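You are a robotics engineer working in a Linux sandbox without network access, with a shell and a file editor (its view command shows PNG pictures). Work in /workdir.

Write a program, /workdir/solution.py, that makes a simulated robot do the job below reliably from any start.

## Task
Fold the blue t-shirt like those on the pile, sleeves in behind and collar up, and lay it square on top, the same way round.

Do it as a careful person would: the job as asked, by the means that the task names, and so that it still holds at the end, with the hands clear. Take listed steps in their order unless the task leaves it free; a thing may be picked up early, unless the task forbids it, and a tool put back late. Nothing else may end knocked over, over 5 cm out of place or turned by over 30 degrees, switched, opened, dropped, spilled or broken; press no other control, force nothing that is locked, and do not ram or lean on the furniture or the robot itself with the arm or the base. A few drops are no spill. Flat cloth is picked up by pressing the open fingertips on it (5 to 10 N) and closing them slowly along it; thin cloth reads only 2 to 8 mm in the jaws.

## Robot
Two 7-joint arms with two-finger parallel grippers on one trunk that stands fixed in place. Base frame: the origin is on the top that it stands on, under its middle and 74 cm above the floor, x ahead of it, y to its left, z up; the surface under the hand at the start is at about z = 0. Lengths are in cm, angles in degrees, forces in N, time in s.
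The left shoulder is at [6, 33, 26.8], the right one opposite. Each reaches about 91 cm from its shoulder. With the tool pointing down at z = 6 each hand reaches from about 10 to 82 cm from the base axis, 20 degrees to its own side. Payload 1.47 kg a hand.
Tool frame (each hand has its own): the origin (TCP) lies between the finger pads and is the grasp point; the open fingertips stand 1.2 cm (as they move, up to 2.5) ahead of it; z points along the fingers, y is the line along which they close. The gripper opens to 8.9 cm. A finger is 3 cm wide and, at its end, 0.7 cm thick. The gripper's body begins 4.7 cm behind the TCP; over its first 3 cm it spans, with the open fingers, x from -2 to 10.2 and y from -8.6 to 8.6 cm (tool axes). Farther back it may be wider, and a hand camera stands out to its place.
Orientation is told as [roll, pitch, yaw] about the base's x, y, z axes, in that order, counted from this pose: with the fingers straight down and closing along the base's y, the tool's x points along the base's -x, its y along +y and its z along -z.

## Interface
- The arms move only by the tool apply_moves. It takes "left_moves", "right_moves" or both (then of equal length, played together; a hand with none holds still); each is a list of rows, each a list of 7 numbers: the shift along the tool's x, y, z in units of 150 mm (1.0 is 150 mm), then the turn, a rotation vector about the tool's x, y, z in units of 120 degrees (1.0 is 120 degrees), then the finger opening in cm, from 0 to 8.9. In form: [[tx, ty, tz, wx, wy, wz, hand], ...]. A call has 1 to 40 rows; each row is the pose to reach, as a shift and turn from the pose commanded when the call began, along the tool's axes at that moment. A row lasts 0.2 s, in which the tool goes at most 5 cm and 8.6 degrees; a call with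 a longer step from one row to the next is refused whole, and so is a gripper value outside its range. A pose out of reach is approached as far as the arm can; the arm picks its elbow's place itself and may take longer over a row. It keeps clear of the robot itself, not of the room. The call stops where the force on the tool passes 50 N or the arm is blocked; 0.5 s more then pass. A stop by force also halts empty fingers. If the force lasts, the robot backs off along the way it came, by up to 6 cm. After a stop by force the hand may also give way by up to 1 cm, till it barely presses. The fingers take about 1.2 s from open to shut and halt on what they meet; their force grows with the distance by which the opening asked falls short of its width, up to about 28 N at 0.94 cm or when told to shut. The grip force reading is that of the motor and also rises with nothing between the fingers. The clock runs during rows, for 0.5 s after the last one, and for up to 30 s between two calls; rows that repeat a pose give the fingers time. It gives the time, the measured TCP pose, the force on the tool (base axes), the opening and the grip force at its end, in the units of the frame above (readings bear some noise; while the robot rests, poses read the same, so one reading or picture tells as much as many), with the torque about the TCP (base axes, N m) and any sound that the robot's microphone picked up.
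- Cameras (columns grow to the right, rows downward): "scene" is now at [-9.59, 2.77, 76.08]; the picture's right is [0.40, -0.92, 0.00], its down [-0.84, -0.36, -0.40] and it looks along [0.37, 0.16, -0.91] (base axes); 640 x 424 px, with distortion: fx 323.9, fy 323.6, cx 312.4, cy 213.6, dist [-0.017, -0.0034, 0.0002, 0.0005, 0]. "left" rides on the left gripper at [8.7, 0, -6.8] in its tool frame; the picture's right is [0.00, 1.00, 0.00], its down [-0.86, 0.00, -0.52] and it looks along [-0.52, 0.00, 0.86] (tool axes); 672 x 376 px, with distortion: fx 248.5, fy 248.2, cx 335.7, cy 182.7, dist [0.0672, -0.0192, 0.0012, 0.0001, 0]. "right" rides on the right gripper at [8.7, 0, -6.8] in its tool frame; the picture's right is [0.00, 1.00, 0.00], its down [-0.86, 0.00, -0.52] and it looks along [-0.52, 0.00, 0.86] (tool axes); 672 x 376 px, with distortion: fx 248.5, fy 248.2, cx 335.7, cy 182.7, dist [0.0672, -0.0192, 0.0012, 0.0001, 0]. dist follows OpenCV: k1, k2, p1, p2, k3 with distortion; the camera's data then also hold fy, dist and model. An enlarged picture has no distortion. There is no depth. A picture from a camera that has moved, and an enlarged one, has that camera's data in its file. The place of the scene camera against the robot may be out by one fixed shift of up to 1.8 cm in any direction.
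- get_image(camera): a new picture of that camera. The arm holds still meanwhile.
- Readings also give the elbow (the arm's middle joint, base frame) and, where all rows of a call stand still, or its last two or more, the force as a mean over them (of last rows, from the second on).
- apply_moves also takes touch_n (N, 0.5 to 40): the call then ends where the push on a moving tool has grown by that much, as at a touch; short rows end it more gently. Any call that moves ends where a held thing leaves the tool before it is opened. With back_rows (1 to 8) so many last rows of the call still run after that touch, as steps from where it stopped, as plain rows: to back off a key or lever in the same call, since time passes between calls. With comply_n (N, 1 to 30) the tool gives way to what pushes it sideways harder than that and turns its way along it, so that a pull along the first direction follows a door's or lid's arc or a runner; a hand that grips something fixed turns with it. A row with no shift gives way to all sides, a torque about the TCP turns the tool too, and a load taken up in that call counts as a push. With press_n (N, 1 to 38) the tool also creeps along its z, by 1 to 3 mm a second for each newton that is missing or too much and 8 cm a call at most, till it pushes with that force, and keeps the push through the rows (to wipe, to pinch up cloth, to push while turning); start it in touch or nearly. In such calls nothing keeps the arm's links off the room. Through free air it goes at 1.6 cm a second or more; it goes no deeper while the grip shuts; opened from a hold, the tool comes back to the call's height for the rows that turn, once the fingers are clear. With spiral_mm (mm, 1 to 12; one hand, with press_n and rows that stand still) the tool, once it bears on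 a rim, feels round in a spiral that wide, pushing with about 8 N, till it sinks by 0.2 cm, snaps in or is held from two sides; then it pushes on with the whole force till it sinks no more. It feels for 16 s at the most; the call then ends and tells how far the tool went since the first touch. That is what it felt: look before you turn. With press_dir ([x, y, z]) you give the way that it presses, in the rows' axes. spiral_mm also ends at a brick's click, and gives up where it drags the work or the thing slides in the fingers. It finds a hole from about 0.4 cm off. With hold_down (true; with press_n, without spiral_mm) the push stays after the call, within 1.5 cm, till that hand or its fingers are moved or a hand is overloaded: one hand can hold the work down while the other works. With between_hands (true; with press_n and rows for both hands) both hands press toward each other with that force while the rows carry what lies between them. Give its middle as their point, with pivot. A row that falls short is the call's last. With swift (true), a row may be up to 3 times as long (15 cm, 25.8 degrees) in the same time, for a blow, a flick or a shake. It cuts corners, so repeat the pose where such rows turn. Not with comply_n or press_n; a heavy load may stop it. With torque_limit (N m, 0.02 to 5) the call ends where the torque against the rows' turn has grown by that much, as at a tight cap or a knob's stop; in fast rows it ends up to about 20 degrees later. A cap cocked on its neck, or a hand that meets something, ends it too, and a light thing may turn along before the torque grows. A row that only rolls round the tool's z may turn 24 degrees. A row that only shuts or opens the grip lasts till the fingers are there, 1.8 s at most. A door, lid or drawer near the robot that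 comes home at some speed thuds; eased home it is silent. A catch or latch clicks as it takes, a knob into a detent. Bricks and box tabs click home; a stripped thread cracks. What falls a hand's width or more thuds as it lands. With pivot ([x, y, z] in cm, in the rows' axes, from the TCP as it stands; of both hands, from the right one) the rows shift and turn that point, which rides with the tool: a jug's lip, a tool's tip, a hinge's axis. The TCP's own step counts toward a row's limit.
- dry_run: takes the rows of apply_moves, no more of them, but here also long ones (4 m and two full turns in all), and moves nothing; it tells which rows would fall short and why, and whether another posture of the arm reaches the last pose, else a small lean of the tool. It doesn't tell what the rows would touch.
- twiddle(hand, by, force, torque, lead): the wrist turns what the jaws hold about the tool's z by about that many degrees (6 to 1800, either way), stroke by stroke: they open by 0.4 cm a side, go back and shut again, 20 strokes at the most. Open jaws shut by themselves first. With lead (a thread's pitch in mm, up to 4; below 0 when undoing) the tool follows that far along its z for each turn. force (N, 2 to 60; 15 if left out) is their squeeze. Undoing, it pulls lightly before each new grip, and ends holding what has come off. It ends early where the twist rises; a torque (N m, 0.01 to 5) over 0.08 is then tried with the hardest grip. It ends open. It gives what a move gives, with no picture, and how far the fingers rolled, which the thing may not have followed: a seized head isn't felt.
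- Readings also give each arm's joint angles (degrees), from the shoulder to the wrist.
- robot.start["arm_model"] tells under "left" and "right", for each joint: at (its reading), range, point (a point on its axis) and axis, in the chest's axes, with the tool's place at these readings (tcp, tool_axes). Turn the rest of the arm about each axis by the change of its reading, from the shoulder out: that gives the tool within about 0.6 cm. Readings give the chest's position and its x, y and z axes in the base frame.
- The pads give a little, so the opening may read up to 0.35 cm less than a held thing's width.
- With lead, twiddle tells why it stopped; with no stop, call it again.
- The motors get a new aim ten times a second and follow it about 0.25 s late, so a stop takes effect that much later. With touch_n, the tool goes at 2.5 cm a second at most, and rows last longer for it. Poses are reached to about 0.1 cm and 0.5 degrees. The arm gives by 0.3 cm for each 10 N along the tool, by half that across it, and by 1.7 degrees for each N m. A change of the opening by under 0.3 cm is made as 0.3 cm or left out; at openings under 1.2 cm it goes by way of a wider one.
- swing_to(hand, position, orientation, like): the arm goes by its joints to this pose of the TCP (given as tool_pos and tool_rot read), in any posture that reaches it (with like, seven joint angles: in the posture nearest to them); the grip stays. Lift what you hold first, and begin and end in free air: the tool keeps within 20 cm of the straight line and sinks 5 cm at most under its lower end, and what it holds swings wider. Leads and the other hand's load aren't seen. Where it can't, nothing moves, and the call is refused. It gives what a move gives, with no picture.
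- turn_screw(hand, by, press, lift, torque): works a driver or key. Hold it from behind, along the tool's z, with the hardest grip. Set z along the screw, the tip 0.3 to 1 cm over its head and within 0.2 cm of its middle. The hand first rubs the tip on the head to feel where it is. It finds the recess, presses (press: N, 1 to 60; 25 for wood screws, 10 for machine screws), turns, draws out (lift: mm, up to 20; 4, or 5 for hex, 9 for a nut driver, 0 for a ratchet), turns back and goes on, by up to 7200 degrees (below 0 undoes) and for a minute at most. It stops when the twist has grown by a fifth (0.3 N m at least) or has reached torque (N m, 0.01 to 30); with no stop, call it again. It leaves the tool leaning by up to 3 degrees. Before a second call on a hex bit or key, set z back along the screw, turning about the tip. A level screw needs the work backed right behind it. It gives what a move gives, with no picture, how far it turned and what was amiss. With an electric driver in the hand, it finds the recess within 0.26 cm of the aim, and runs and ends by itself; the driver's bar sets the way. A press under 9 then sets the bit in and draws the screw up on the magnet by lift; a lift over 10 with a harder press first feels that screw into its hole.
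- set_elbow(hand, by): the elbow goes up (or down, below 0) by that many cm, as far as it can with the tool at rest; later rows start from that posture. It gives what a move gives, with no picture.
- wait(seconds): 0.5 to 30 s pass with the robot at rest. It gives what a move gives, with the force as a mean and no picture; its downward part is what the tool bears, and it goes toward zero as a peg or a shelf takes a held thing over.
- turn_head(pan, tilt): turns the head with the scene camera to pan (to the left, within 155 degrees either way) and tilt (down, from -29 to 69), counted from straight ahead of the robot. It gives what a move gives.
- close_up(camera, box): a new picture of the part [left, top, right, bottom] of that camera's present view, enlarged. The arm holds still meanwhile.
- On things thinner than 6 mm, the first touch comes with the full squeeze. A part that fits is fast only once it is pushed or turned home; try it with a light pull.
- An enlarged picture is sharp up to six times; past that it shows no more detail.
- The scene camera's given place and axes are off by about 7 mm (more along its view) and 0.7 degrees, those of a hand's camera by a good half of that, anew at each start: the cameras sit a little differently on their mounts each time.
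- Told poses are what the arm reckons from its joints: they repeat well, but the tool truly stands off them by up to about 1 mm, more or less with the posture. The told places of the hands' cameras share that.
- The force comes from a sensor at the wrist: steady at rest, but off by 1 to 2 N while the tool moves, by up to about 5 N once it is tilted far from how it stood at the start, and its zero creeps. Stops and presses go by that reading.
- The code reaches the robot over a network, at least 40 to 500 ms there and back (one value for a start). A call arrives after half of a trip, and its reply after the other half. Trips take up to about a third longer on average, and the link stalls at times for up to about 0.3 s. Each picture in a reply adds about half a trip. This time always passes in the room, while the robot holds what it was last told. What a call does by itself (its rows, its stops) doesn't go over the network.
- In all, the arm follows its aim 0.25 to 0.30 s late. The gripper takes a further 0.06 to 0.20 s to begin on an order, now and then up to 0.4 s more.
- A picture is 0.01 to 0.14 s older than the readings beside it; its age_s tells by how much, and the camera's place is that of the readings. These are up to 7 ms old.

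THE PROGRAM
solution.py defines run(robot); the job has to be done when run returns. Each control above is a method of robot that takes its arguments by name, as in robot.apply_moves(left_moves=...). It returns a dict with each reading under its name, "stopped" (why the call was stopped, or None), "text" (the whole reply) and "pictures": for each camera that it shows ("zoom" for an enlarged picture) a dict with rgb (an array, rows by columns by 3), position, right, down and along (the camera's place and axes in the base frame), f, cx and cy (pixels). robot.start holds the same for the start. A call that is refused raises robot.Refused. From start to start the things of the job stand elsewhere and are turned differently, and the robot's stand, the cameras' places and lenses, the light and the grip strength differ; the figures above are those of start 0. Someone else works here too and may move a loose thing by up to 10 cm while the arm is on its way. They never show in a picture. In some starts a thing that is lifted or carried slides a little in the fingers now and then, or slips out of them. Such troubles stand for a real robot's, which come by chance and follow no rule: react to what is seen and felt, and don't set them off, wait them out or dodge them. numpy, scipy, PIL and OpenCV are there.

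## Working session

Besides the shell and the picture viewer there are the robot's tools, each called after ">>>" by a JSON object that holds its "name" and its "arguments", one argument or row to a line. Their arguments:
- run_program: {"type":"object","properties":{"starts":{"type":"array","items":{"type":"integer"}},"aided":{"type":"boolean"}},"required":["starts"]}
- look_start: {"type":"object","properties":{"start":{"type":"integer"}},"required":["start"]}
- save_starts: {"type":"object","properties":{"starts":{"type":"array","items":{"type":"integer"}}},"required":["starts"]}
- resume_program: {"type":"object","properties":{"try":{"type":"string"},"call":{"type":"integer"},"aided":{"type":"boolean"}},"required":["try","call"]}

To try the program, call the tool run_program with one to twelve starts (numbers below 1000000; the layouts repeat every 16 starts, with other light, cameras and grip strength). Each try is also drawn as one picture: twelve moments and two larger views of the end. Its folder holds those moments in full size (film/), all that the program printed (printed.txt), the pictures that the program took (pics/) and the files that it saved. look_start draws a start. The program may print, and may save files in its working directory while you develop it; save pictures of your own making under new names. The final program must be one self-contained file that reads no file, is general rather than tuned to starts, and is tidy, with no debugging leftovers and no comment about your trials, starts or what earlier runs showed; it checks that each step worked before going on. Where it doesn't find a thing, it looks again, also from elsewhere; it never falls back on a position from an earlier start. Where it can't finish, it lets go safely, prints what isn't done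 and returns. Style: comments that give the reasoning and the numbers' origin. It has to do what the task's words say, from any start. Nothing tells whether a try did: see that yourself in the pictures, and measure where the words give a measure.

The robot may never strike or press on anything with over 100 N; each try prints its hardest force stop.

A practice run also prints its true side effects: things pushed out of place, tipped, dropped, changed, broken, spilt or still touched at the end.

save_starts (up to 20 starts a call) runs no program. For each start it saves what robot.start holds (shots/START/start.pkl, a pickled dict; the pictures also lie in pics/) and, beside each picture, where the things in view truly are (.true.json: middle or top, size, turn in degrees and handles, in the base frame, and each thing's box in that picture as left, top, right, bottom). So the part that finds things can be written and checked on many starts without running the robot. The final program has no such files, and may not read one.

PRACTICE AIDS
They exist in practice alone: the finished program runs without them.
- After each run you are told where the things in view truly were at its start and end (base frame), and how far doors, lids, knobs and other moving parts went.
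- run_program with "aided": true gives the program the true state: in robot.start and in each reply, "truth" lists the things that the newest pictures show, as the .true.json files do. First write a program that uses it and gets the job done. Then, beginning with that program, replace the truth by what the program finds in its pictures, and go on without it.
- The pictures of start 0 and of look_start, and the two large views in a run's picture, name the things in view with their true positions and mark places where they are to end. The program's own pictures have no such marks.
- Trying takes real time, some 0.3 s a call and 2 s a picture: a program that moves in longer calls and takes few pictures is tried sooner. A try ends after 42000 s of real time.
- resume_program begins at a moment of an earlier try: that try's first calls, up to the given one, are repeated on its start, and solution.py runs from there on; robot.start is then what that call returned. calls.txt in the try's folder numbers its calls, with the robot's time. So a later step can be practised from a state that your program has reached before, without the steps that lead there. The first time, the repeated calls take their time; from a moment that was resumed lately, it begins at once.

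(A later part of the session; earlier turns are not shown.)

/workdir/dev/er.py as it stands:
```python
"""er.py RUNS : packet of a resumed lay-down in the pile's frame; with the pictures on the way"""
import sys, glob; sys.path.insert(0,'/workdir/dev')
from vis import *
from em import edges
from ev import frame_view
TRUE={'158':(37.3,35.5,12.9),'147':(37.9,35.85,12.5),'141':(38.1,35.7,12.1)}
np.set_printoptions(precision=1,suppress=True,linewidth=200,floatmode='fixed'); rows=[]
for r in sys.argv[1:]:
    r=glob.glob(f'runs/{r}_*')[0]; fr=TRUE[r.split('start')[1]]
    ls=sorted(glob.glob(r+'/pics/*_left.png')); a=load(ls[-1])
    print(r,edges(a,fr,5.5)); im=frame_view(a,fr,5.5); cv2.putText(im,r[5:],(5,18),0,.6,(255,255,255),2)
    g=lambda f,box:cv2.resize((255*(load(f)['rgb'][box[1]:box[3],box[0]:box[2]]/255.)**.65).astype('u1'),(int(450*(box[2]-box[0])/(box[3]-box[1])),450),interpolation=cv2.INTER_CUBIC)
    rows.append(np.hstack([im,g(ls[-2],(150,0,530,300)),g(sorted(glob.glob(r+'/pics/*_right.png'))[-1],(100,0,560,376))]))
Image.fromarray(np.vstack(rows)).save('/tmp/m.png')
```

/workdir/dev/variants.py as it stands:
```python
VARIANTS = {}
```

```bash
cd /workdir; rm -f /tmp/m.png; python3 dev/er.py 043; grep -h -i "width\|grip\|pinch" runs/038_start117/log.txt | head -12; for d in runs/037_* runs/038_*; do echo $d $(grep -i "pinch\|grip" $d/log.txt | tail -3 | cut -c1-110); done
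```

```text
runs/043_start158 [ 14.1  13.1  13.3 -14.7 -14.6 -14.1  17.6  17.8  17.6 -18.5 -17.9]
grip:pinch t=21/373 [49, 33, 3] F[-1.1, 0.3, 6.5] w0.68 e[18, 33, 54] | [50, -10, 3] F[0.1, 0.7, 7.4] w0.60 e[21, -28, 52] [[50.8, -7.0, 2.8], [48.3, 28.9, 1.6], [18.7, 38.3, 0.3], [26.5, -2.1, 0.9]] [16.4, 6.7, 0.6] 4.3
grip:shake_out t=29/634 [51, 22, 5] F[0.0, -0.2, 1.6] w0.68 e[19, 31, 54] | [51, -22, 5] F[0.3, 0.9, 1.9] w0.57 e[19, -31, 53] [[44.5, -20.6, 1.0], [46.9, 21.3, 1.6], [41.6, 27.2, 0.9], [43.7, -24.1, 0.2]] [31.2, -0.1, 0.2] 5.9
grip:pinch t=46/955 [38, 20, 3] F[-0.5, -2.3, 7.4] w0.36 e[12, 31, 56] | [38, -20, 3] F[0.3, 1.5, 7.3] w0.44 e[12, -31, 56] [[44.1, -20.1, 1.3], [46.2, 21.2, 1.5], [41.4, 26.6, 1.0], [43.5, -23.4, 0.1]] [32.1, -0.4, 0.2] 5.8
grip:fold_half t=56/1210 [19, 11, 69] F[0.0, -0.3, -0.9] w0.36 e[0, 36, 56] | [19, -28, 69] F[0.3, 0.9, -0.7] w0.44 e[-5, -36, 54] [[27.0, -29.4, 8.8], [25.1, 14.9, 9.7], [19.0, 6.8, 56.5], [18.9, -27.3, 52.8]] [15.7, -9.7, 61.7] 69.1
grip:fold_half t=60/1282 [56, 10, 33] F[-0.5, -0.4, -0.2] w0.36 e[18, 28, 54] | [56, -28, 33] F[-0.3, 0.8, -0.3] w0.44 e[13, -32, 56] [[29.1, -28.6, 0.2], [28.6, 15.8, 0.7], [54.6, 7.5, 20.7], [52.8, -28.1, 16.9]] [50.9, -9.8, 27.3] 33.2
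grip:lay_chest t=64/1371 [28, 10, 4] F[-1.1, -0.3, 1.2] w0.36 e[14, 28, 55] | [28, -28, 4] F[-0.2, 0.1, 1.5] w0.44 e[9, -33, 56] [[27.4, -28.8, 0.1], [28.5, 15.8, 0.9], [38.9, 8.9, 0.5], [39.8, -28.6, 0.6]] [20.7, -9.9, 0.2] 3.7
grip:pinch t=124/1723 [51, -25, 3] F[-1.4, 0.3, 7.8] w0.75 e[24, 11, 35] | [26, -24, 3] F[1.0, 0.0, 7.5] w0.65 e[3, -34, 56] [[27.2, -25.4, 0.1], [29.1, 15.2, 0.5], [39.7, 7.1, 0.5], [40.1, -27.8, 0.7]] [20.8, -11.7, 0.2] 3.1
grip:lay_on_pile t=130/2006 [46, 58, 38] F[-1.1, -0.1, -0.9] w0.73 e[12, 37, 56] | [23, 47, 36] F[1.0, -0.6, -0.7] w0.52 e[12, -11, 46] [[23.3, 50.4, 33.3], [29.8, 34.9, 5.7], [32.4, 28.1, 4.5], [31.2, 49.6, 18.2]] [17.3, 48.9, 23.6] 37.5
runs/037_start100 grip:lay_chest t=60/1349 [28, 10, 4] F[-1.3, -0.5, 3.7] w0.36 e[14, 28, 55] | [28, -28, 4] F[-1.0, 0.4, 4.3] w grip:pinch t=114/1558 [52, -24, 3] F[-1.1, -0.4, 8.4] w0.79 e[25, 11, 35] | [28, -24, 3] F[1.6, -0.4, 6.8] w0. grip:lay_on_pile t=120/1736 [48, 57, 37] F[-1.3, -0.3, -0.4] w0.72 e[13, 37, 56] | [25, 47, 35] F[1.2, 0.5, -1
runs/037_start101 grip:lay_chest t=58/1297 [27, 10, 4] F[-0.7, -1.4, 2.8] w0.32 e[14, 28, 55] | [27, -28, 4] F[0.4, 0.1, 0.3] w0 grip:pinch t=118/1589 [49, -24, 3] F[-0.9, 0.2, 8.0] w0.63 e[24, 12, 36] | [25, -24, 3] F[0.2, 0.0, 8.1] w0.53 grip:lay_on_pile t=124/1765 [46, 57, 37] F[-2.5, -1.6, -0.4] w0.48 e[11, 36, 56] | [23, 47, 35] F[3.8, 0.6, 0.
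runs/037_start102 grip:lay_chest t=62/1315 [29, 10, 4] F[-0.2, -0.4, 1.6] w0.39 e[14, 28, 55] | [29, -29, 4] F[-0.6, 1.1, 4.2] w grip:pinch t=119/1534 [53, -25, 3] F[0.0, 0.5, 8.4] w0.73 e[24, 11, 33] | [29, -24, 3] F[0.3, 1.1, 7.4] w0.56 grip:lay_on_pile t=125/1723 [49, 57, 37] F[-1.1, -0.7, -0.4] w0.67 e[14, 37, 55] | [25, 47, 36] F[2.7, 1.0, 1.
runs/037_start103 grip:lay_chest t=68/1374 [27, 10, 4] F[-1.1, 0.0, 0.5] w0.35 e[13, 28, 55] | [27, -28, 3] F[-0.2, 0.5, 2.0] w0 grip:pinch t=141/1599 [49, -23, 3] F[-0.7, 0.9, 8.0] w0.38 e[25, 12, 37] | [26, -23, 3] F[0.5, 0.6, 7.9] w0.66 grip:lay_on_pile t=148/1780 [47, 58, 37] F[-3.4, -1.4, -0.2] w0.35 e[12, 37, 56] | [25, 47, 36] F[2.8, -0.3, -
runs/037_start104 grip:lay_chest t=74/1421 [26, 10, 4] F[-0.9, -0.4, 3.4] w0.36 e[13, 28, 55] | [26, -28, 4] F[-1.5, -0.1, 8.0] grip:pinch t=164/1818 [48, -23, 3] F[-1.2, 0.6, 8.5] w0.43 e[24, 12, 38] | [25, -24, 3] F[0.6, 0.2, 7.8] w0.60 grip:lay_on_pile t=171/2006 [48, 57, 37] F[-2.2, -1.3, -0.2] w0.41 e[12, 37, 56] | [25, 46, 36] F[2.7, -1.3, -
runs/037_start105 grip:lay_chest t=65/1387 [27, 11, 4] F[-0.7, -1.1, 1.3] w0.41 e[14, 28, 55] | [28, -28, 3] F[-2.3, 0.3, 4.5] w grip:pinch t=120/1615 [51, -24, 3] F[-0.4, -0.5, 7.5] w0.67 e[25, 11, 36] | [27, -24, 3] F[0.0, -2.1, 8.0] w0. grip:lay_on_pile t=127/1798 [48, 57, 37] F[-2.5, -0.9, -0.9] w0.67 e[13, 37, 55] | [24, 47, 36] F[1.4, 3.1, 2.
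runs/037_start106 grip:lay_chest t=67/1370 [28, 10, 4] F[-1.0, -0.6, 3.3] w0.40 e[14, 28, 55] | [28, -28, 4] F[-1.1, 0.7, 3.4] w grip:pinch t=124/1596 [51, -25, 3] F[-0.2, -0.2, 7.9] w0.60 e[24, 11, 35] | [27, -24, 3] F[0.0, 0.1, 7.5] w0.5 grip:lay_on_pile t=131/1790 [46, 57, 37] F[-1.2, -1.1, -1.1] w0.53 e[11, 36, 56] | [23, 47, 36] F[0.5, 0.7, -0
runs/037_start107 grip:lay_chest t=72/1392 [28, 10, 4] F[-1.6, -1.4, 3.4] w0.36 e[14, 28, 55] | [28, -28, 4] F[-0.2, 0.6, 2.2] w grip:pinch t=162/1652 [51, -25, 3] F[-0.8, 1.4, 7.8] w0.60 e[24, 11, 35] | [27, -24, 3] F[0.9, -0.3, 7.7] w0.5 grip:lay_on_pile t=169/1865 [47, 58, 37] F[-2.4, -1.3, -0.3] w0.60 e[13, 37, 55] | [24, 47, 35] F[2.2, 0.7, -0
runs/037_start96 grip:lay_chest t=70/1477 [29, 11, 4] F[-1.0, -1.1, 3.2] w0.38 e[14, 28, 55] | [29, -29, 4] F[-0.6, 1.2, 2.5] w grip:pinch t=158/1840 [52, -25, 3] F[-0.7, 0.4, 7.7] w0.64 e[24, 10, 34] | [27, -25, 3] F[0.2, 0.2, 8.1] w0.67 grip:lay_on_pile t=166/2030 [47, 57, 37] F[-0.4, -0.4, -0.9] w0.61 e[12, 37, 56] | [24, 46, 36] F[2.7, 0.7, -1
runs/037_start97 grip:lay_chest t=74/1393 [28, 10, 4] F[-0.4, -0.4, 1.3] w0.36 e[14, 28, 55] | [28, -28, 4] F[-0.9, 0.2, 3.3] w grip:pinch t=163/1772 [51, -25, 3] F[0.1, 0.0, 7.6] w0.64 e[24, 11, 34] | [27, -26, 3] F[-0.2, 1.1, 8.3] w0.64 grip:lay_on_pile t=171/1984 [47, 57, 37] F[-0.8, -0.5, -0.7] w0.60 e[12, 37, 56] | [24, 47, 35] F[1.0, 0.1, -0
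runs/037_start98 grip:lay_chest t=63/1282 [29, 10, 4] F[-0.8, -1.6, 3.9] w0.40 e[14, 28, 55] | [29, -28, 4] F[-0.5, 2.1, 1.6] w grip:pinch t=141/1528 [52, -24, 3] F[0.2, 0.4, 7.9] w0.68 e[25, 11, 35] | [27, -23, 3] F[0.1, 0.2, 7.1] w0.80 grip:lay_on_pile t=147/1731 [48, 57, 37] F[-1.5, -0.7, -1.2] w0.65 e[12, 37, 56] | [24, 47, 36] F[1.6, 0.8, -1
runs/037_start99 grip:lay_chest t=65/1383 [27, 10, 4] F[-0.6, -0.8, 2.2] w0.45 e[13, 28, 55] | [27, -28, 3] F[-0.3, 0.6, 0.7] w grip:pinch t=120/1676 [48, -24, 3] F[-0.7, -0.3, 8.3] w0.45 e[24, 12, 37] | [25, -24, 3] F[-0.2, 1.2, 7.9] w0. grip:lay_on_pile t=126/1845 [47, 57, 38] F[-1.1, -0.5, -1.3] w0.45 e[12, 37, 56] | [24, 47, 35] F[0.7, -1.0, -
runs/038_start103 grip:lay_chest t=62/1226 [25, 10, 4] F[-1.2, 0.1, 1.6] w0.49 e[12, 28, 56] | [26, -28, 3] F[-0.8, 0.5, 4.9] w0 grip:pinch t=140/1565 [49, -24, 3] F[-0.8, 0.5, 8.0] w0.59 e[24, 12, 36] | [25, -23, 3] F[0.6, 0.0, 8.0] w0.53 grip:lay_on_pile t=147/1788 [48, 58, 39] F[-1.0, -0.8, -0.6] w0.53 e[14, 38, 55] | [25, 47, 36] F[0.8, -1.5, -
runs/038_start108 grip:lay_chest t=63/1310 [27, 10, 3] F[-1.4, -0.8, 2.0] w0.43 e[13, 28, 55] | [27, -28, 4] F[-0.8, 1.7, 2.1] w grip:pinch t=117/1545 [52, -24, 3] F[0.6, 0.4, 7.5] w0.72 e[24, 11, 35] | [27, -24, 3] F[-0.4, 0.3, 11.0] w0.6 grip:lay_on_pile t=123/1760 [49, 58, 38] F[-1.1, -0.4, -0.3] w0.68 e[14, 38, 55] | [25, 47, 37] F[1.6, 1.7, -1
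runs/038_start109 grip:lay_chest t=67/1304 [29, 10, 3] F[-0.6, -1.6, 1.8] w0.41 e[14, 28, 55] | [29, -28, 4] F[-0.6, 1.7, 0.6] w grip:pinch t=125/1563 [52, -25, 3] F[-1.7, -0.3, 8.2] w0.75 e[24, 11, 34] | [28, -24, 3] F[-1.4, 0.7, 10.1] w0 grip:lay_on_pile t=132/1792 [49, 58, 38] F[-2.5, -0.8, -1.1] w0.71 e[14, 38, 55] | [25, 47, 37] F[3.6, 0.7, -1
runs/038_start110 grip:lay_chest t=62/1310 [26, 10, 3] F[-0.6, -0.6, 2.3] w0.35 e[13, 28, 55] | [26, -28, 4] F[-1.0, 1.8, 3.6] w grip:pinch t=122/1660 [51, -25, 3] F[-2.3, -0.1, 8.5] w0.68 e[24, 11, 35] | [26, -24, 3] F[0.6, -0.3, 7.9] w0. grip:lay_on_pile t=129/1940 [48, 57, 38] F[-0.5, -0.2, -1.0] w0.64 e[13, 37, 55] | [24, 47, 37] F[-1.0, 1.6, 0
runs/038_start111 grip:lay_chest t=61/1238 [28, 10, 4] F[-1.0, -2.4, 4.7] w0.40 e[14, 28, 55] | [28, -28, 4] F[0.1, 1.6, 0.7] w0 grip:pinch t=121/1506 [51, -25, 3] F[-1.0, 0.2, 8.1] w0.71 e[24, 11, 35] | [26, -24, 3] F[0.3, 0.7, 10.1] w0.6 grip:lay_on_pile t=128/1732 [47, 58, 38] F[-0.6, -0.3, -0.4] w0.67 e[12, 37, 56] | [25, 46, 37] F[1.1, 0.3, -0
runs/038_start112 grip:lay_chest t=60/1259 [28, 10, 4] F[-0.5, -1.2, 3.3] w0.36 e[14, 28, 55] | [28, -28, 4] F[-0.7, 0.8, 2.4] w grip:pinch t=143/1512 [53, -25, 3] F[-0.4, -0.6, 8.1] w0.80 e[25, 11, 34] | [27, -24, 3] F[0.5, -1.1, 7.8] w0. grip:lay_on_pile t=150/1729 [48, 58, 38] F[-1.0, -1.0, -0.5] w0.71 e[14, 38, 55] | [24, 46, 37] F[1.3, 0.2, -0
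runs/038_start114 grip:lay_chest t=70/1462 [27, 11, 4] F[-0.5, -1.2, 1.7] w0.48 e[13, 28, 55] | [27, -28, 4] F[-0.5, 0.6, 3.6] w grip:pinch t=148/1756 [53, -25, 3] F[-0.5, 0.3, 7.4] w0.60 e[25, 11, 34] | [27, -24, 3] F[0.8, 0.9, 8.4] w0.68 grip:lay_on_pile t=156/2054 [50, 58, 38] F[-0.3, -0.9, -0.5] w0.52 e[15, 38, 55] | [25, 47, 36] F[0.7, -0.3, -
runs/038_start116 grip:lay_chest t=58/1280 [29, 11, 4] F[0.0, -0.6, 1.7] w0.29 e[14, 28, 55] | [29, -28, 4] F[-0.5, 0.4, 1.6] w0 grip:pinch t=116/1631 [52, -25, 3] F[-1.0, -1.5, 8.0] w0.68 e[24, 11, 34] | [28, -25, 3] F[-0.1, 1.0, 8.0] w0. grip:lay_on_pile t=122/1877 [48, 58, 39] F[-0.6, -0.9, -0.7] w0.68 e[13, 37, 56] | [25, 47, 37] F[0.8, 0.7, -0
runs/038_start117 grip:lay_chest t=64/1371 [28, 10, 4] F[-1.1, -0.3, 1.2] w0.36 e[14, 28, 55] | [28, -28, 4] F[-0.2, 0.1, 1.5] w grip:pinch t=124/1723 [51, -25, 3] F[-1.4, 0.3, 7.8] w0.75 e[24, 11, 35] | [26, -24, 3] F[1.0, 0.0, 7.5] w0.65 grip:lay_on_pile t=130/2006 [46, 58, 38] F[-1.1, -0.1, -0.9] w0.73 e[12, 37, 56] | [23, 47, 36] F[1.0, -0.6, -
runs/038_start118 grip:lay_chest t=64/1357 [26, 10, 4] F[-1.1, -1.1, 2.5] w0.36 e[13, 28, 55] | [26, -28, 4] F[-0.7, 1.1, 3.3] w grip:pinch t=125/1704 [51, -24, 3] F[-1.2, 1.4, 7.7] w0.65 e[25, 12, 35] | [26, -23, 3] F[-0.3, 0.8, 8.1] w0.6 grip:lay_on_pile t=132/2003 [50, 58, 38] F[-2.5, -1.5, -0.8] w0.65 e[15, 38, 55] | [25, 47, 37] F[1.6, 1.3, -1
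runs/038_start97 grip:lay_chest t=77/1408 [28, 10, 4] F[-0.8, -1.3, 4.1] w0.40 e[14, 28, 55] | [28, -28, 4] F[-0.4, 1.2, 1.7] w grip:pinch t=166/1853 [51, -24, 3] F[-0.4, 1.8, 8.2] w0.64 e[25, 12, 36] | [26, -23, 3] F[1.4, 0.0, 7.4] w0.52 grip:lay_on_pile t=174/2126 [48, 58, 38] F[-1.2, -0.6, -0.6] w0.60 e[13, 38, 55] | [24, 47, 36] F[0.9, 0.4, -1
runs/038_start99 grip:lay_chest t=65/1343 [26, 10, 3] F[-0.2, -0.9, 0.9] w0.31 e[13, 28, 55] | [26, -28, 4] F[-1.0, 0.3, 1.6] w grip:pinch t=118/1594 [50, -24, 3] F[-0.6, 0.6, 8.5] w0.64 e[24, 11, 36] | [25, -24, 3] F[-0.1, -0.7, 8.2] w0. grip:lay_on_pile t=125/1830 [48, 58, 38] F[-2.0, -0.8, -1.0] w0.56 e[13, 38, 55] | [24, 47, 36] F[1.7, -0.7, -
```

View /tmp/m.png

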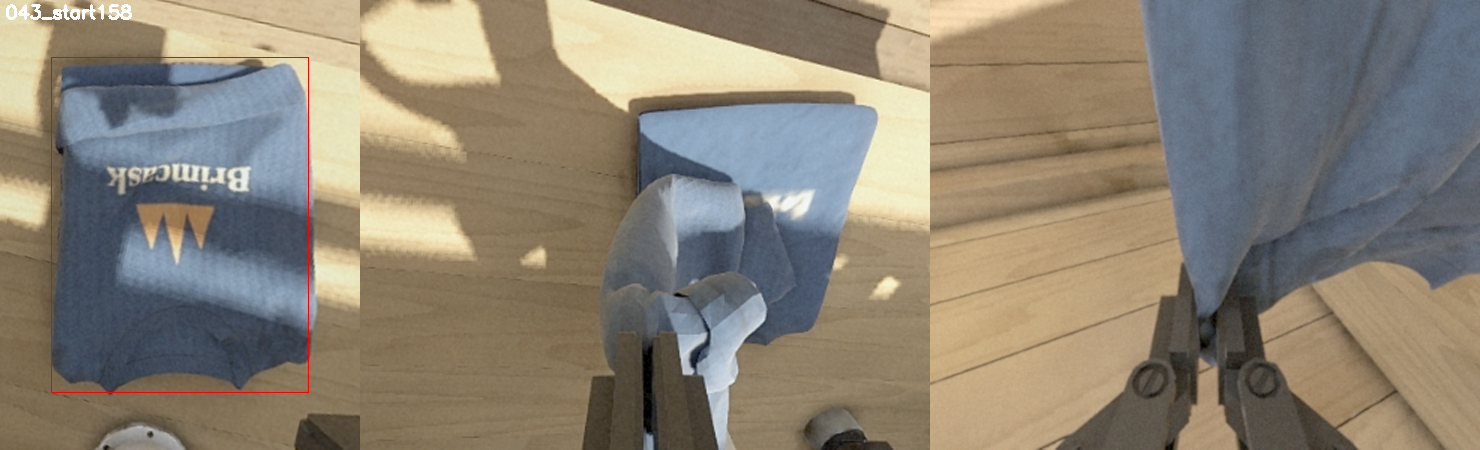

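```bash
cd /workdir && sh dev/mkf.sh && md5sum solution.py dev/final*.py && wc -l dev/final.py && cat dev/res.py && cat dev/mkr.sh && cat dev/mkf.sh
```

```text
d42befb6533a7ad89503c5feed935ae3  solution.py
d42befb6533a7ad89503c5feed935ae3  dev/final.py
89e420d36ca8e08e06871c2307843237  dev/final_023.py
54e9d6eedc19a37d2036d921bffc13ff  dev/final_028.py
1d85e289deabaf502e355f9c293c50ee  dev/final_029.py
d76d50c6df3aaf731e2729cb9e7edf5c  dev/final_039.py
d42befb6533a7ad89503c5feed935ae3  dev/final_040.py
2520b906aef0879b25d2f00e89f76e13  dev/final_042.py
938 dev/final.py


# ---- dev: resumed lay-down only
CASES = {
    115.7: ([36.571, -24.128, -0.943], {'left': 14.829, 'right': -11.676}, [37.754, 35.55, 12.905]),  # runs/042_start158 call 57
    125.8: ([35.753, -24.345, -0.787], {'left': 15.058, 'right': -11.22}, [38.37, 35.951, 12.518]),  # runs/041_start147 call 55
    132.0: ([36.761, -24.68, -0.765], {'left': 14.781, 'right': -11.571}, [38.547, 35.786, 12.07]),  # runs/040_start141 call 55
}
def run(robot):
    J = Job(robot); A = J.arms; A.jaw = {h: 0.0 for h in HANDS}
    start, along, J.pile.frame = CASES[min(CASES, key=lambda t: abs(t - robot.start['time']))]
    J.pile.frame = np.array(J.pile.frame); A.picture('scene'); print('widths', A.width('left'), A.width('right'))
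    def look():
        for c in ('left', 'right', 'scene'): A.picture(c)
    J.check_grip = look
    A.park = lambda hands=HANDS: hands == HANDS and A.travel({'right': A.perch('right')}) or hands != HANDS and A.travel({'left': A.perch('left')}, OPEN)
    J.lay_on_pile(np.array(start), along)
    J.pile.look(J.pile.frame)
cd /workdir; cat dev/final.py dev/res.py > solution.py; printf '%s\n' "$1" >> solution.py; echo "$(ls runs | tail -1 | cut -c1-3)+1: $1" >> dev/res.log
cd /workdir; if [ -n "$1" ]; then cat dev/final.py dev/shim.py dev/variants.py $2 > solution.py; else cp dev/final.py solution.py; fi
```

```bash
cd /workdir && sed -n 1,420p dev/final.py
```

```text
"""Fold the blue t-shirt, sleeves behind and collar up, and lay it square on the pile.

The cloth keeps no crease, so a packet that is folded first and carried afterwards falls
open. Each fold is therefore made by hanging the shirt from two pinches and laying it down
along a path that turns back on itself, and the last folds are made on the pile itself:

1. Shake out: the shirt is lifted by its far corners and laid down with the shoulders flat.
2. Half fold: it is lifted by the shoulders and laid down with the lower half under the chest.
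3. The right arm cannot reach the pile, so the left hand slides the pile next to the shirt.
4. Side folds: the shirt is lifted along its right fold line and laid on the pile so that
   both sides, with the sleeves, end up underneath.
5. The left hand slides the pile back to where it stood.

Before each step the robot looks and does whatever is due next, so a step that went wrong, or
that somebody undid, is simply done again.

Lengths are in cm, angles in degrees. A "frame" is (x, y, heading). In the frame of a shirt or
of the pile, u runs from the collar toward the hem and v to the left of that. The shirt's frame
starts between its neck points, the pile's frame at its middle.
"""
from itertools import zip_longest

import cv2
import numpy as np
from scipy import ndimage, optimize
from scipy.spatial.transform import Rotation

# ------------------------------------------------------------------ the robot

HANDS = ('left', 'right')
SIDE = {'left': 1.0, 'right': -1.0}
SHOULDER = {'left': np.array([6.0, 33.0]), 'right': np.array([6.0, -33.0])}
SHOULDER_Z = 26.8
WRIST_BACK, WRIST_ASIDE = 25.0, 7.6         # the wrist's centre from the TCP, by the arm model
TIP = 2.4                                   # shut fingertips stand this far ahead of the TCP
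OPEN = 8.9
DOWN = np.diag([-1.0, 1.0, -1.0])           # tool axes at orientation [0, 0, 0]
OUTWARD = {'left': 270.0, 'right': 90.0}    # yaws with the cameras outside, looking inward
ACROSS = 180.0                              # yaw with the jaws closing along y, wrist in mid-range

# ------------------------------------------------------------------ the things

# The shirt's top edge, (u, v): shoulder, neck point, back of the neck, and the same again.
TOP_EDGE = [(5.0, -19), (1.7, -9.2), (0, -7.3), (1.5, -5), (2.2, 0), (1.5, 5), (0, 7.3), (1.7, 9.2), (5.0, 19)]
NECK_POINTS = [corner for corner in TOP_EDGE if corner[0] == 0]
SHIRT_LENGTH = 65.8         # neck points to hem, less the 1.5 that the bend of a fold takes up
PILE_SIZE = np.array([35.0, 27.5])          # as the camera sees it
PILE_HALF = np.array([18.6, 14.3])          # as the fingers feel it
PILE_TOP = 3.9              # two shirts of 2 cm
FOLD = PILE_HALF[1]         # the side folds lie this far from the shirt's middle

# ------------------------------------------------------------------ the half fold

HEM_U = 6.8                 # where the hem has to end under the chest for a packet 36.3 long
HANG_X = 19.5               # the hem lands 5 beyond the hands, and so HEM_U from the middle of NECK_X

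# The half-folded shirt lies where both hands reach its right fold line, and the pile is
# brought just clear of its left sleeve. Turned by 10 degrees, the pile's near end leaves the
# right wrist room to pass the left upper arm.
SHIRT_Y = -9.0
NECK_X = (16.0, 20.5)       # nearer is too close to the right arm's foot, farther is off the table
WORK = np.array([37.5, 35.5, 10.0])

# ------------------------------------------------------------------ the side folds
# From the pinches, 37 cm of cloth hang down to the shirt's left edge: 28.5 for the top of the
# packet and its bend, 8.5 for the flap. Heights are above the pile, places are its v.
# An edge that is set down plumb may buckle to either side; one that trails always folds inward.
CARRY_HEIGHT = 39.0         # the edge swings clear and only the sleeve brushes the pile
TOUCH_V, TOUCH_HEIGHT = 7.0, 36.0           # the edge is down, some cm short of its place
TURN_V, TURN_HEIGHT = 17.5, 32.0            # it has been trailed to its place, 8.5 from the left fold
SKEW = 2.8                  # the doubled far end is stiffer and trails more: its hand goes farther
TAUT = 1.3                  # the hands part by this much, which takes up what the pinches gathered
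FAR_INSET = 3.3             # half fold to far pinch: a finger's width; more would curl into a pleat


class Trouble(Exception):
    """A step did not work out."""


# ------------------------------------------------------------------ plane geometry

def unit(degrees):
    return np.array([np.cos(np.radians(degrees)), np.sin(np.radians(degrees))])


def bearing(vector):
    return float(np.degrees(np.arctan2(vector[1], vector[0])))


def wrap(degrees, period=360.0):
    return (degrees + period / 2) % period - period / 2


def place(points, frame):
    """Points (u, v) of a frame, in the base frame."""
    points = np.asarray(points, float)
    return np.asarray(frame[:2]) + points[..., :1] * unit(frame[2]) + points[..., 1:] * unit(frame[2] + 90)


def local(points, frame):
    """Points of the base frame as (u, v) of a frame."""
    offset = np.asarray(points, float) - np.asarray(frame[:2])
    return np.stack([offset @ unit(frame[2]), offset @ unit(frame[2] + 90)], -1)


def polyline(corners):
    """Points 1 cm apart along a line through the corners."""
    corners = np.asarray(corners, float)
    run_up = np.r_[0, np.cumsum(np.linalg.norm(np.diff(corners, axis=0), axis=1))]
    stations = np.linspace(0, run_up[-1], int(run_up[-1]) + 1)
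    return np.stack([np.interp(stations, run_up, corners[:, i]) for i in (0, 1)], -1)


def shifts(reach, spacing):
    """A square grid of shifts round zero."""
    steps = np.arange(-reach, reach + spacing / 2, spacing)
    return np.stack(np.meshgrid(steps, steps), -1).reshape(-1, 2)


# ------------------------------------------------------------------ seeing
# Pictures are redrawn on a map of the table, and all measuring is done on masks of that map.

PX = 4.0                                    # map cells per cm
MAP_X, MAP_Y = (-12.0, 72.0), (-62.0, 110.0)
GRID = np.stack(np.meshgrid(np.arange(*MAP_X, 1 / PX), np.arange(*MAP_Y, 1 / PX), indexing='ij'), -1)


def top_view(pic, z):
    """The picture redrawn on the map, as if everything in it lay at height z."""
    rays = np.dstack([GRID, np.full(GRID.shape[:2], z)]) - np.asarray(pic['position'])
    depth = rays @ np.asarray(pic['along'])
    x, y = (rays @ np.asarray(pic[axis]) / np.maximum(depth, 1e-3) for axis in ('right', 'down'))
    r2 = x * x + y * y
    k1, k2, p1, p2, k3 = pic.get('dist', np.zeros(5))
    gain = 1 + r2 * (k1 + r2 * (k2 + r2 * k3))
    column = pic['f'] * (x * gain + 2 * p1 * x * y + p2 * (r2 + 2 * x * x)) + pic['cx']
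    row = pic.get('fy', pic['f']) * (y * gain + p1 * (r2 + 2 * y * y) + 2 * p2 * x * y) + pic['cy']
    ahead = (depth > 1) & (r2 < 2.8)        # far outside the picture the lens formula folds back
    return cv2.remap(pic['rgb'], np.where(ahead, column, -9).astype('f4'), np.where(ahead, row, -9).astype('f4'),
                     cv2.INTER_LINEAR)


def blue_in(pic, z):
    """Mask of the blue cloth. Blue against red is the same in sun and shade, and judging it
    against the wood cancels the camera's colour cast: grey things read about 0.2 above the
    wood, the cloth about 0.45."""
    colour = cv2.GaussianBlur(top_view(pic, z).astype('f4'), (0, 0), 0.8)
    blueness = (colour[..., 2] - colour[..., 0]) / (colour[..., 2] + colour[..., 0] + 20)
    wood = blueness[blueness < -0.12]
    if not wood.size:
        raise Trouble('a camera does not see the table')
    return blueness > max(np.median(wood) + 0.32, 0.01)


def disc(radius):
    cells = 2 * int(round(radius * PX)) + 1
    return cv2.getStructuringElement(cv2.MORPH_ELLIPSE, (cells, cells))


def shrunk(mask, by):
    return cv2.erode(mask.astype('u1'), disc(by)) > 0


def grown(mask, by):
    return cv2.dilate(mask.astype('u1'), disc(by)) > 0


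def patches(mask, neck=0.25):
    """Filled patches of at least 150 cm2, the largest first, parted where they are joined by
    no more than twice `neck`."""
    labels, _ = ndimage.label(shrunk(mask, neck))
    cores = [labels == i for i, size in enumerate(np.bincount(labels.ravel())) if i and size > 150 * PX ** 2]
    filled = [ndimage.binary_fill_holes(grown(core, 2.5 * neck) & mask) for core in cores]
    return sorted(filled, key=np.sum, reverse=True)


def rim_of(mask):
    return GRID[mask & ~ndimage.binary_erosion(mask)]


def depth_in(mask):
    """A function that tells how far points lie inside the mask's rim (below 0 outside)."""
    field = ndimage.distance_transform_edt(mask) - ndimage.distance_transform_edt(~mask)
    field = (field - 0.5 * np.sign(field)) / PX

    def depth(points):
        cells = (np.asarray(points, float) - GRID[0, 0]) * PX
        values = ndimage.map_coordinates(field, cells.reshape(-1, 2).T, order=1, mode='nearest')
        return values.reshape(cells.shape[:-1])
    return depth


def strip(mask, frame, v):
    """The u of all the mask's points along the line at v."""
    points = local(GRID[mask], frame)
    u = points[np.abs(points[:, 1] - v) < 1.0, 0]
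    if not u.size:
        raise Trouble('the cloth is not where it should be')
    return u


def fit_outline(mask, outline, inner, headings, origins=None):
    """Lays a known outline on the mask's rim, with the point `inner` on the cloth.
    Gives the frame and the mean miss."""
    depth = depth_in(mask)

    def miss(frame, at=np.zeros((1, 2))):
        off_rim = np.minimum(np.abs(depth(at[:, None] + place(outline, frame))), 2.5).mean(-1)
        return off_rim + 2.0 * (depth(at + place(inner, frame)) < 1)

    rim, guesses = rim_of(mask)[::3], []
    for heading in headings:
        at = rim - place(outline[len(outline) // 2], (0, 0, heading)) if origins is None else origins
        guesses.append(np.r_[at[miss((0, 0, heading), at).argmin()], heading])
    guess = min(guesses, key=lambda frame: miss(frame)[0])
    simplex = guess + np.vstack([np.zeros(3), np.diag([0.7, 0.7, 2.0])])
    best = optimize.minimize(lambda frame: miss(frame)[0], guess, method='Nelder-Mead',
                             options={'initial_simplex': simplex, 'xatol': 0.03, 'fatol': 0.002})
    return best.x, float(best.fun)


def find_collar(views):
    """The shirt's frame, if its collar and shoulders lie flat toward the robot; else None.
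    The cameras disagree by up to 2 cm, so each view is fitted by itself, and the nearer counts more.
    A flat top edge fits to a map cell; a tucked one misses by twice that. A fit that takes one
    neck point for the other is nearly as close, but leaves the second over 1 cm off the cloth."""
    frames, weights = [], []
    for hand, shirt in views.items():
        frame, miss = fit_outline(shirt, polyline(TOP_EDGE), (8, 0), range(-30, 31, 5))
        if miss < 0.42 and depth_in(shirt)(place(NECK_POINTS, frame)).min() > -0.8:
            frames.append(frame)
            weights.append(np.interp(frame[1] * SIDE[hand], [SHIRT_Y, -SHIRT_Y], [0.01, 1]))
    return np.average(frames, axis=0, weights=weights) if frames else None


def box_around(mask):
    """The smallest rectangle round a patch: its frame, heading away from the robot, and size."""
    rim = rim_of(mask)
    heading = wrap(cv2.minAreaRect(rim.astype('f4'))[2], 90)
    points = local(rim, (0, 0, heading))
    middle = place((points.max(0) + points.min(0)) / 2, (0, 0, heading))
    return np.r_[middle, heading], np.ptp(points, axis=0) + 1 / PX


def has_half_size(shirt):
    """Whether it is as large as a half-folded shirt, rumpled or not: no more than 2.5 longer than
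    the pile's shirts, and 45 wide plus what the sleeves add."""
    length, width = box_around(shirt)[1]
    return 25 < length < 2 * PILE_HALF[0] + 2.5 and 42 < width < 64


def nearest_pinch(collar):
    """The least u at which the right hand can stand on the right fold line. Nearer than 19.2 to
    its own foot, the elbow is folded to its stop."""
    line = polyline([(0, -FOLD), (30, -FOLD)])
    too_near = np.linalg.norm(place(line, collar) - SHOULDER['right'], axis=1) < 19.2
    return line[too_near, 0].max(initial=0) + 0.5


def is_in_place(collar):
    """Whether a half-folded shirt lies where the side folds can start."""
    return (abs(collar[2]) < 8 and abs(collar[1] - SHIRT_Y) < 3.5
            and collar[0] < NECK_X[1] + 2 and nearest_pinch(collar) < 10)


def lengths(shirt, collar):
    """From the neck points to the half fold: on the right fold line, the middle and the left fold line."""
    return [strip(shirt, collar, v).max() for v in (-FOLD, 0, FOLD)]


def is_tucked(shirt, collar):
    """Whether it is too short. The side folds add 1 cm, and then it has to be within 2.5 of the pile."""
    return np.mean(lengths(shirt, collar)) < 2 * PILE_HALF[0] - 3.5


def print_middle(patch, blue, frame):
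    """The middle (u, v) of the print on a shirt's chest; None if no print shows."""
    ink = GRID[shrunk(patch, 1.5) & ~blue]
    return local(ink, frame).mean(0) if len(ink) > 15 * PX ** 2 else None


def shift_of(patch, mask):
    """How far a patch has moved in a newer mask. Parts of its rim that an arm hides miss
    by the same capped amount at every shift, so they do not count."""
    tried = shifts(12, 1.0)
    miss = np.minimum(np.abs(depth_in(mask)(tried[:, None] + rim_of(patch)[::4])), 1.5).mean(-1)
    return np.linalg.norm(tried[miss.argmin()])


# ------------------------------------------------------------------ moving

def attitude(yaw, lean):
    """Tool axes: fingers down and turned by yaw, then their tips swung toward the level vector
    `lean` by its length in degrees."""
    swing = Rotation.from_rotvec(np.radians([lean[1], -lean[0], 0.0]))
    return (swing * Rotation.from_euler('z', yaw, degrees=True)).as_matrix() @ DOWN


def easy_lean(hand, point):
    """The least lean that keeps the wrist where the arm is at ease. Far out or high up, the
    fingers point outward, so that the wrist stays some cm within the 65 that the arm spans.
    Close in they point inward, which keeps the elbow off the wall behind the robot."""
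    out = np.asarray(point[:2], float) - SHOULDER[hand]
    radius, z = np.linalg.norm(out), point[2]
    sin, cos = np.sin(np.radians(np.arange(66))), np.cos(np.radians(np.arange(66)))
    span = np.hypot(radius - WRIST_BACK * sin - WRIST_ASIDE * cos,
                    z + WRIST_BACK * cos - WRIST_ASIDE * sin - SHOULDER_Z)
    outward = np.argmin(np.maximum(span, np.interp(z, [3, 60], [59, 62.5])))
    too_near = max(0.0, np.interp(z, [3, 15, 40, 55], [29, 34, 34, 26]) - radius)
    inward = min(32.0, 2.2 * too_near) if z < 56 else 0.0   # 2.2 degrees move the wrist by 1 cm
    return out / radius * (outward - inward)


def pose(hand, point, yaw, lean=None):
    """(place, axes) with the TCP at the point."""
    point = np.asarray(point, float)
    return point, attitude(yaw, easy_lean(hand, point) if lean is None else lean)


def held(hand, point, yaw, lean=None):
    """(place, axes) with the shut fingertips, and so the cloth in them, at the point."""
    axes = pose(hand, np.add(point, (0, 0, TIP)), yaw, lean)[1]
    return np.asarray(point, float) - TIP * axes[:, 2], axes


def abreast(half_span):
    """Gives a maker of legs for two hands that hold the shirt side by side, with 0.6 of slack
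    each to spare the grips."""
    def leg(x, z, y=SHIRT_Y, lean=None, **more):
        poses = {hand: held(hand, (x, y + (half_span - 0.6) * SIDE[hand], z), ACROSS, lean) for hand in HANDS}
        return {**poses, **more}
    return leg


class Arms:
    """Moves through poses of the base frame, on top of the robot's relative rows."""

    def __init__(self, robot):
        self.robot = robot
        self.state = robot.start
        self.jaw = {hand: robot.start[hand + '_width'] for hand in HANDS}

    def call(self, control, **arguments):
        try:
            reply = getattr(self.robot, control)(**arguments)
        except self.robot.Refused as refusal:
            raise Trouble(f'{control} was refused: {refusal}') from None
        if 'left_tool_pos' in reply:
            self.state = reply
        return reply

    def picture(self, camera):
        return self.call('get_image', camera=camera)['pictures'][camera]

    def at(self, hand):
        return np.array(self.state[hand + '_tool_pos'], float)

    def axes(self, hand):
        return Rotation.from_euler('xyz', self.state[hand + '_tool_rot'], degrees=True).as_matrix() @ DOWN

    def yaw(self, hand):
        """The hand's yaw, counted within the range that its wrist can turn through."""
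        turn = self.axes(hand) @ DOWN.T
        middle = 195 - 35 * SIDE[hand]
        return middle + wrap(bearing((turn[0, 0] + turn[1, 1], turn[1, 0] - turn[0, 1])) - middle)

    def width(self, hand):
        return self.state[hand + '_width']

    def holds(self, hand):
        """Empty jaws shut to 0; one ply of cloth reads 0.2."""
        return self.jaw[hand] == 0 and self.width(hand) > 0.12

    def move(self, *legs, smooth=1, **options):
        """Goes through legs, each a dict of hand -> (place, axes, jaw), where what is None or
        left out stays as it is. A leg may also give its 'step' (cm a row) or its least number
        of 'rows'. With smooth, each row is the mean of so many, which rounds the corners and
        keeps hanging cloth from swinging. Gives the reason if the move ended early."""
        hands = [hand for hand in HANDS if any(hand in leg for leg in legs)]
        now = {hand: (self.at(hand), self.axes(hand), self.jaw[hand]) for hand in hands}
        tracks = {hand: [now[hand]] * (smooth - 1) for hand in hands}
        for leg in legs:
            goal = {hand: [old if new is None else new for old, new in zip_longest(now[hand], leg.get(hand, ()))]
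                    for hand in hands}
            way = {hand: goal[hand][0] - now[hand][0] for hand in hands}
            spin = {hand: Rotation.from_matrix(goal[hand][1] @ now[hand][1].T).as_rotvec() for hand in hands}
            rows = int(np.ceil(max(leg.get('rows', 1),      # a row may go 5 cm and 8.6 degrees
                                   *(np.linalg.norm(way[hand]) / leg.get('step', 4.6) for hand in hands),
                                   *(np.degrees(np.linalg.norm(spin[hand])) / 8.0 for hand in hands))))
            for hand in hands:
                point, axes, jaw = now[hand]
                tracks[hand] += [(point + part * way[hand], Rotation.from_rotvec(part * spin[hand]).as_matrix() @ axes,
                                  jaw + part * (goal[hand][2] - jaw)) for part in np.arange(1, rows + 1) / rows]
            now = goal
        for hand in hands:
            track = tracks[hand] + [now[hand]] * (smooth - 1)
            windows = (zip(*track[i:i + smooth]) for i in range(len(track) - smooth + 1))
            tracks[hand] = [(np.mean(points, axis=0), Rotation.from_matrix(axes).mean().as_matrix(), jaws[-1])
                            for points, axes, jaws in windows]
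        return self.play(tracks, **options)

    def play(self, tracks, **options):
        for first in range(0, max(map(len, tracks.values())), 40):
            moves = {}
            for hand, track in tracks.items():
                origin, back = self.at(hand), self.axes(hand).T
                moves[hand + '_moves'] = [[*(back @ (point - origin) / 15).tolist(),
                                           *(Rotation.from_matrix(back @ axes).as_rotvec(degrees=True) / 120).tolist(),
                                           float(np.clip(jaw, 0, OPEN))]
                                          for point, axes, jaw in track[first:first + 40]]
            reply = self.call('apply_moves', **moves, **options)
            self.jaw.update({hand: moves[hand + '_moves'][-1][6] for hand in tracks})
            if reply['stopped'] or 'out of reach' in reply['text']:
                return reply['stopped'] or 'out of reach'
        return None

    def go(self, *legs, **options):
        """A move that has to run to its end."""
        reason = self.move(*legs, **options)
        if reason:
```

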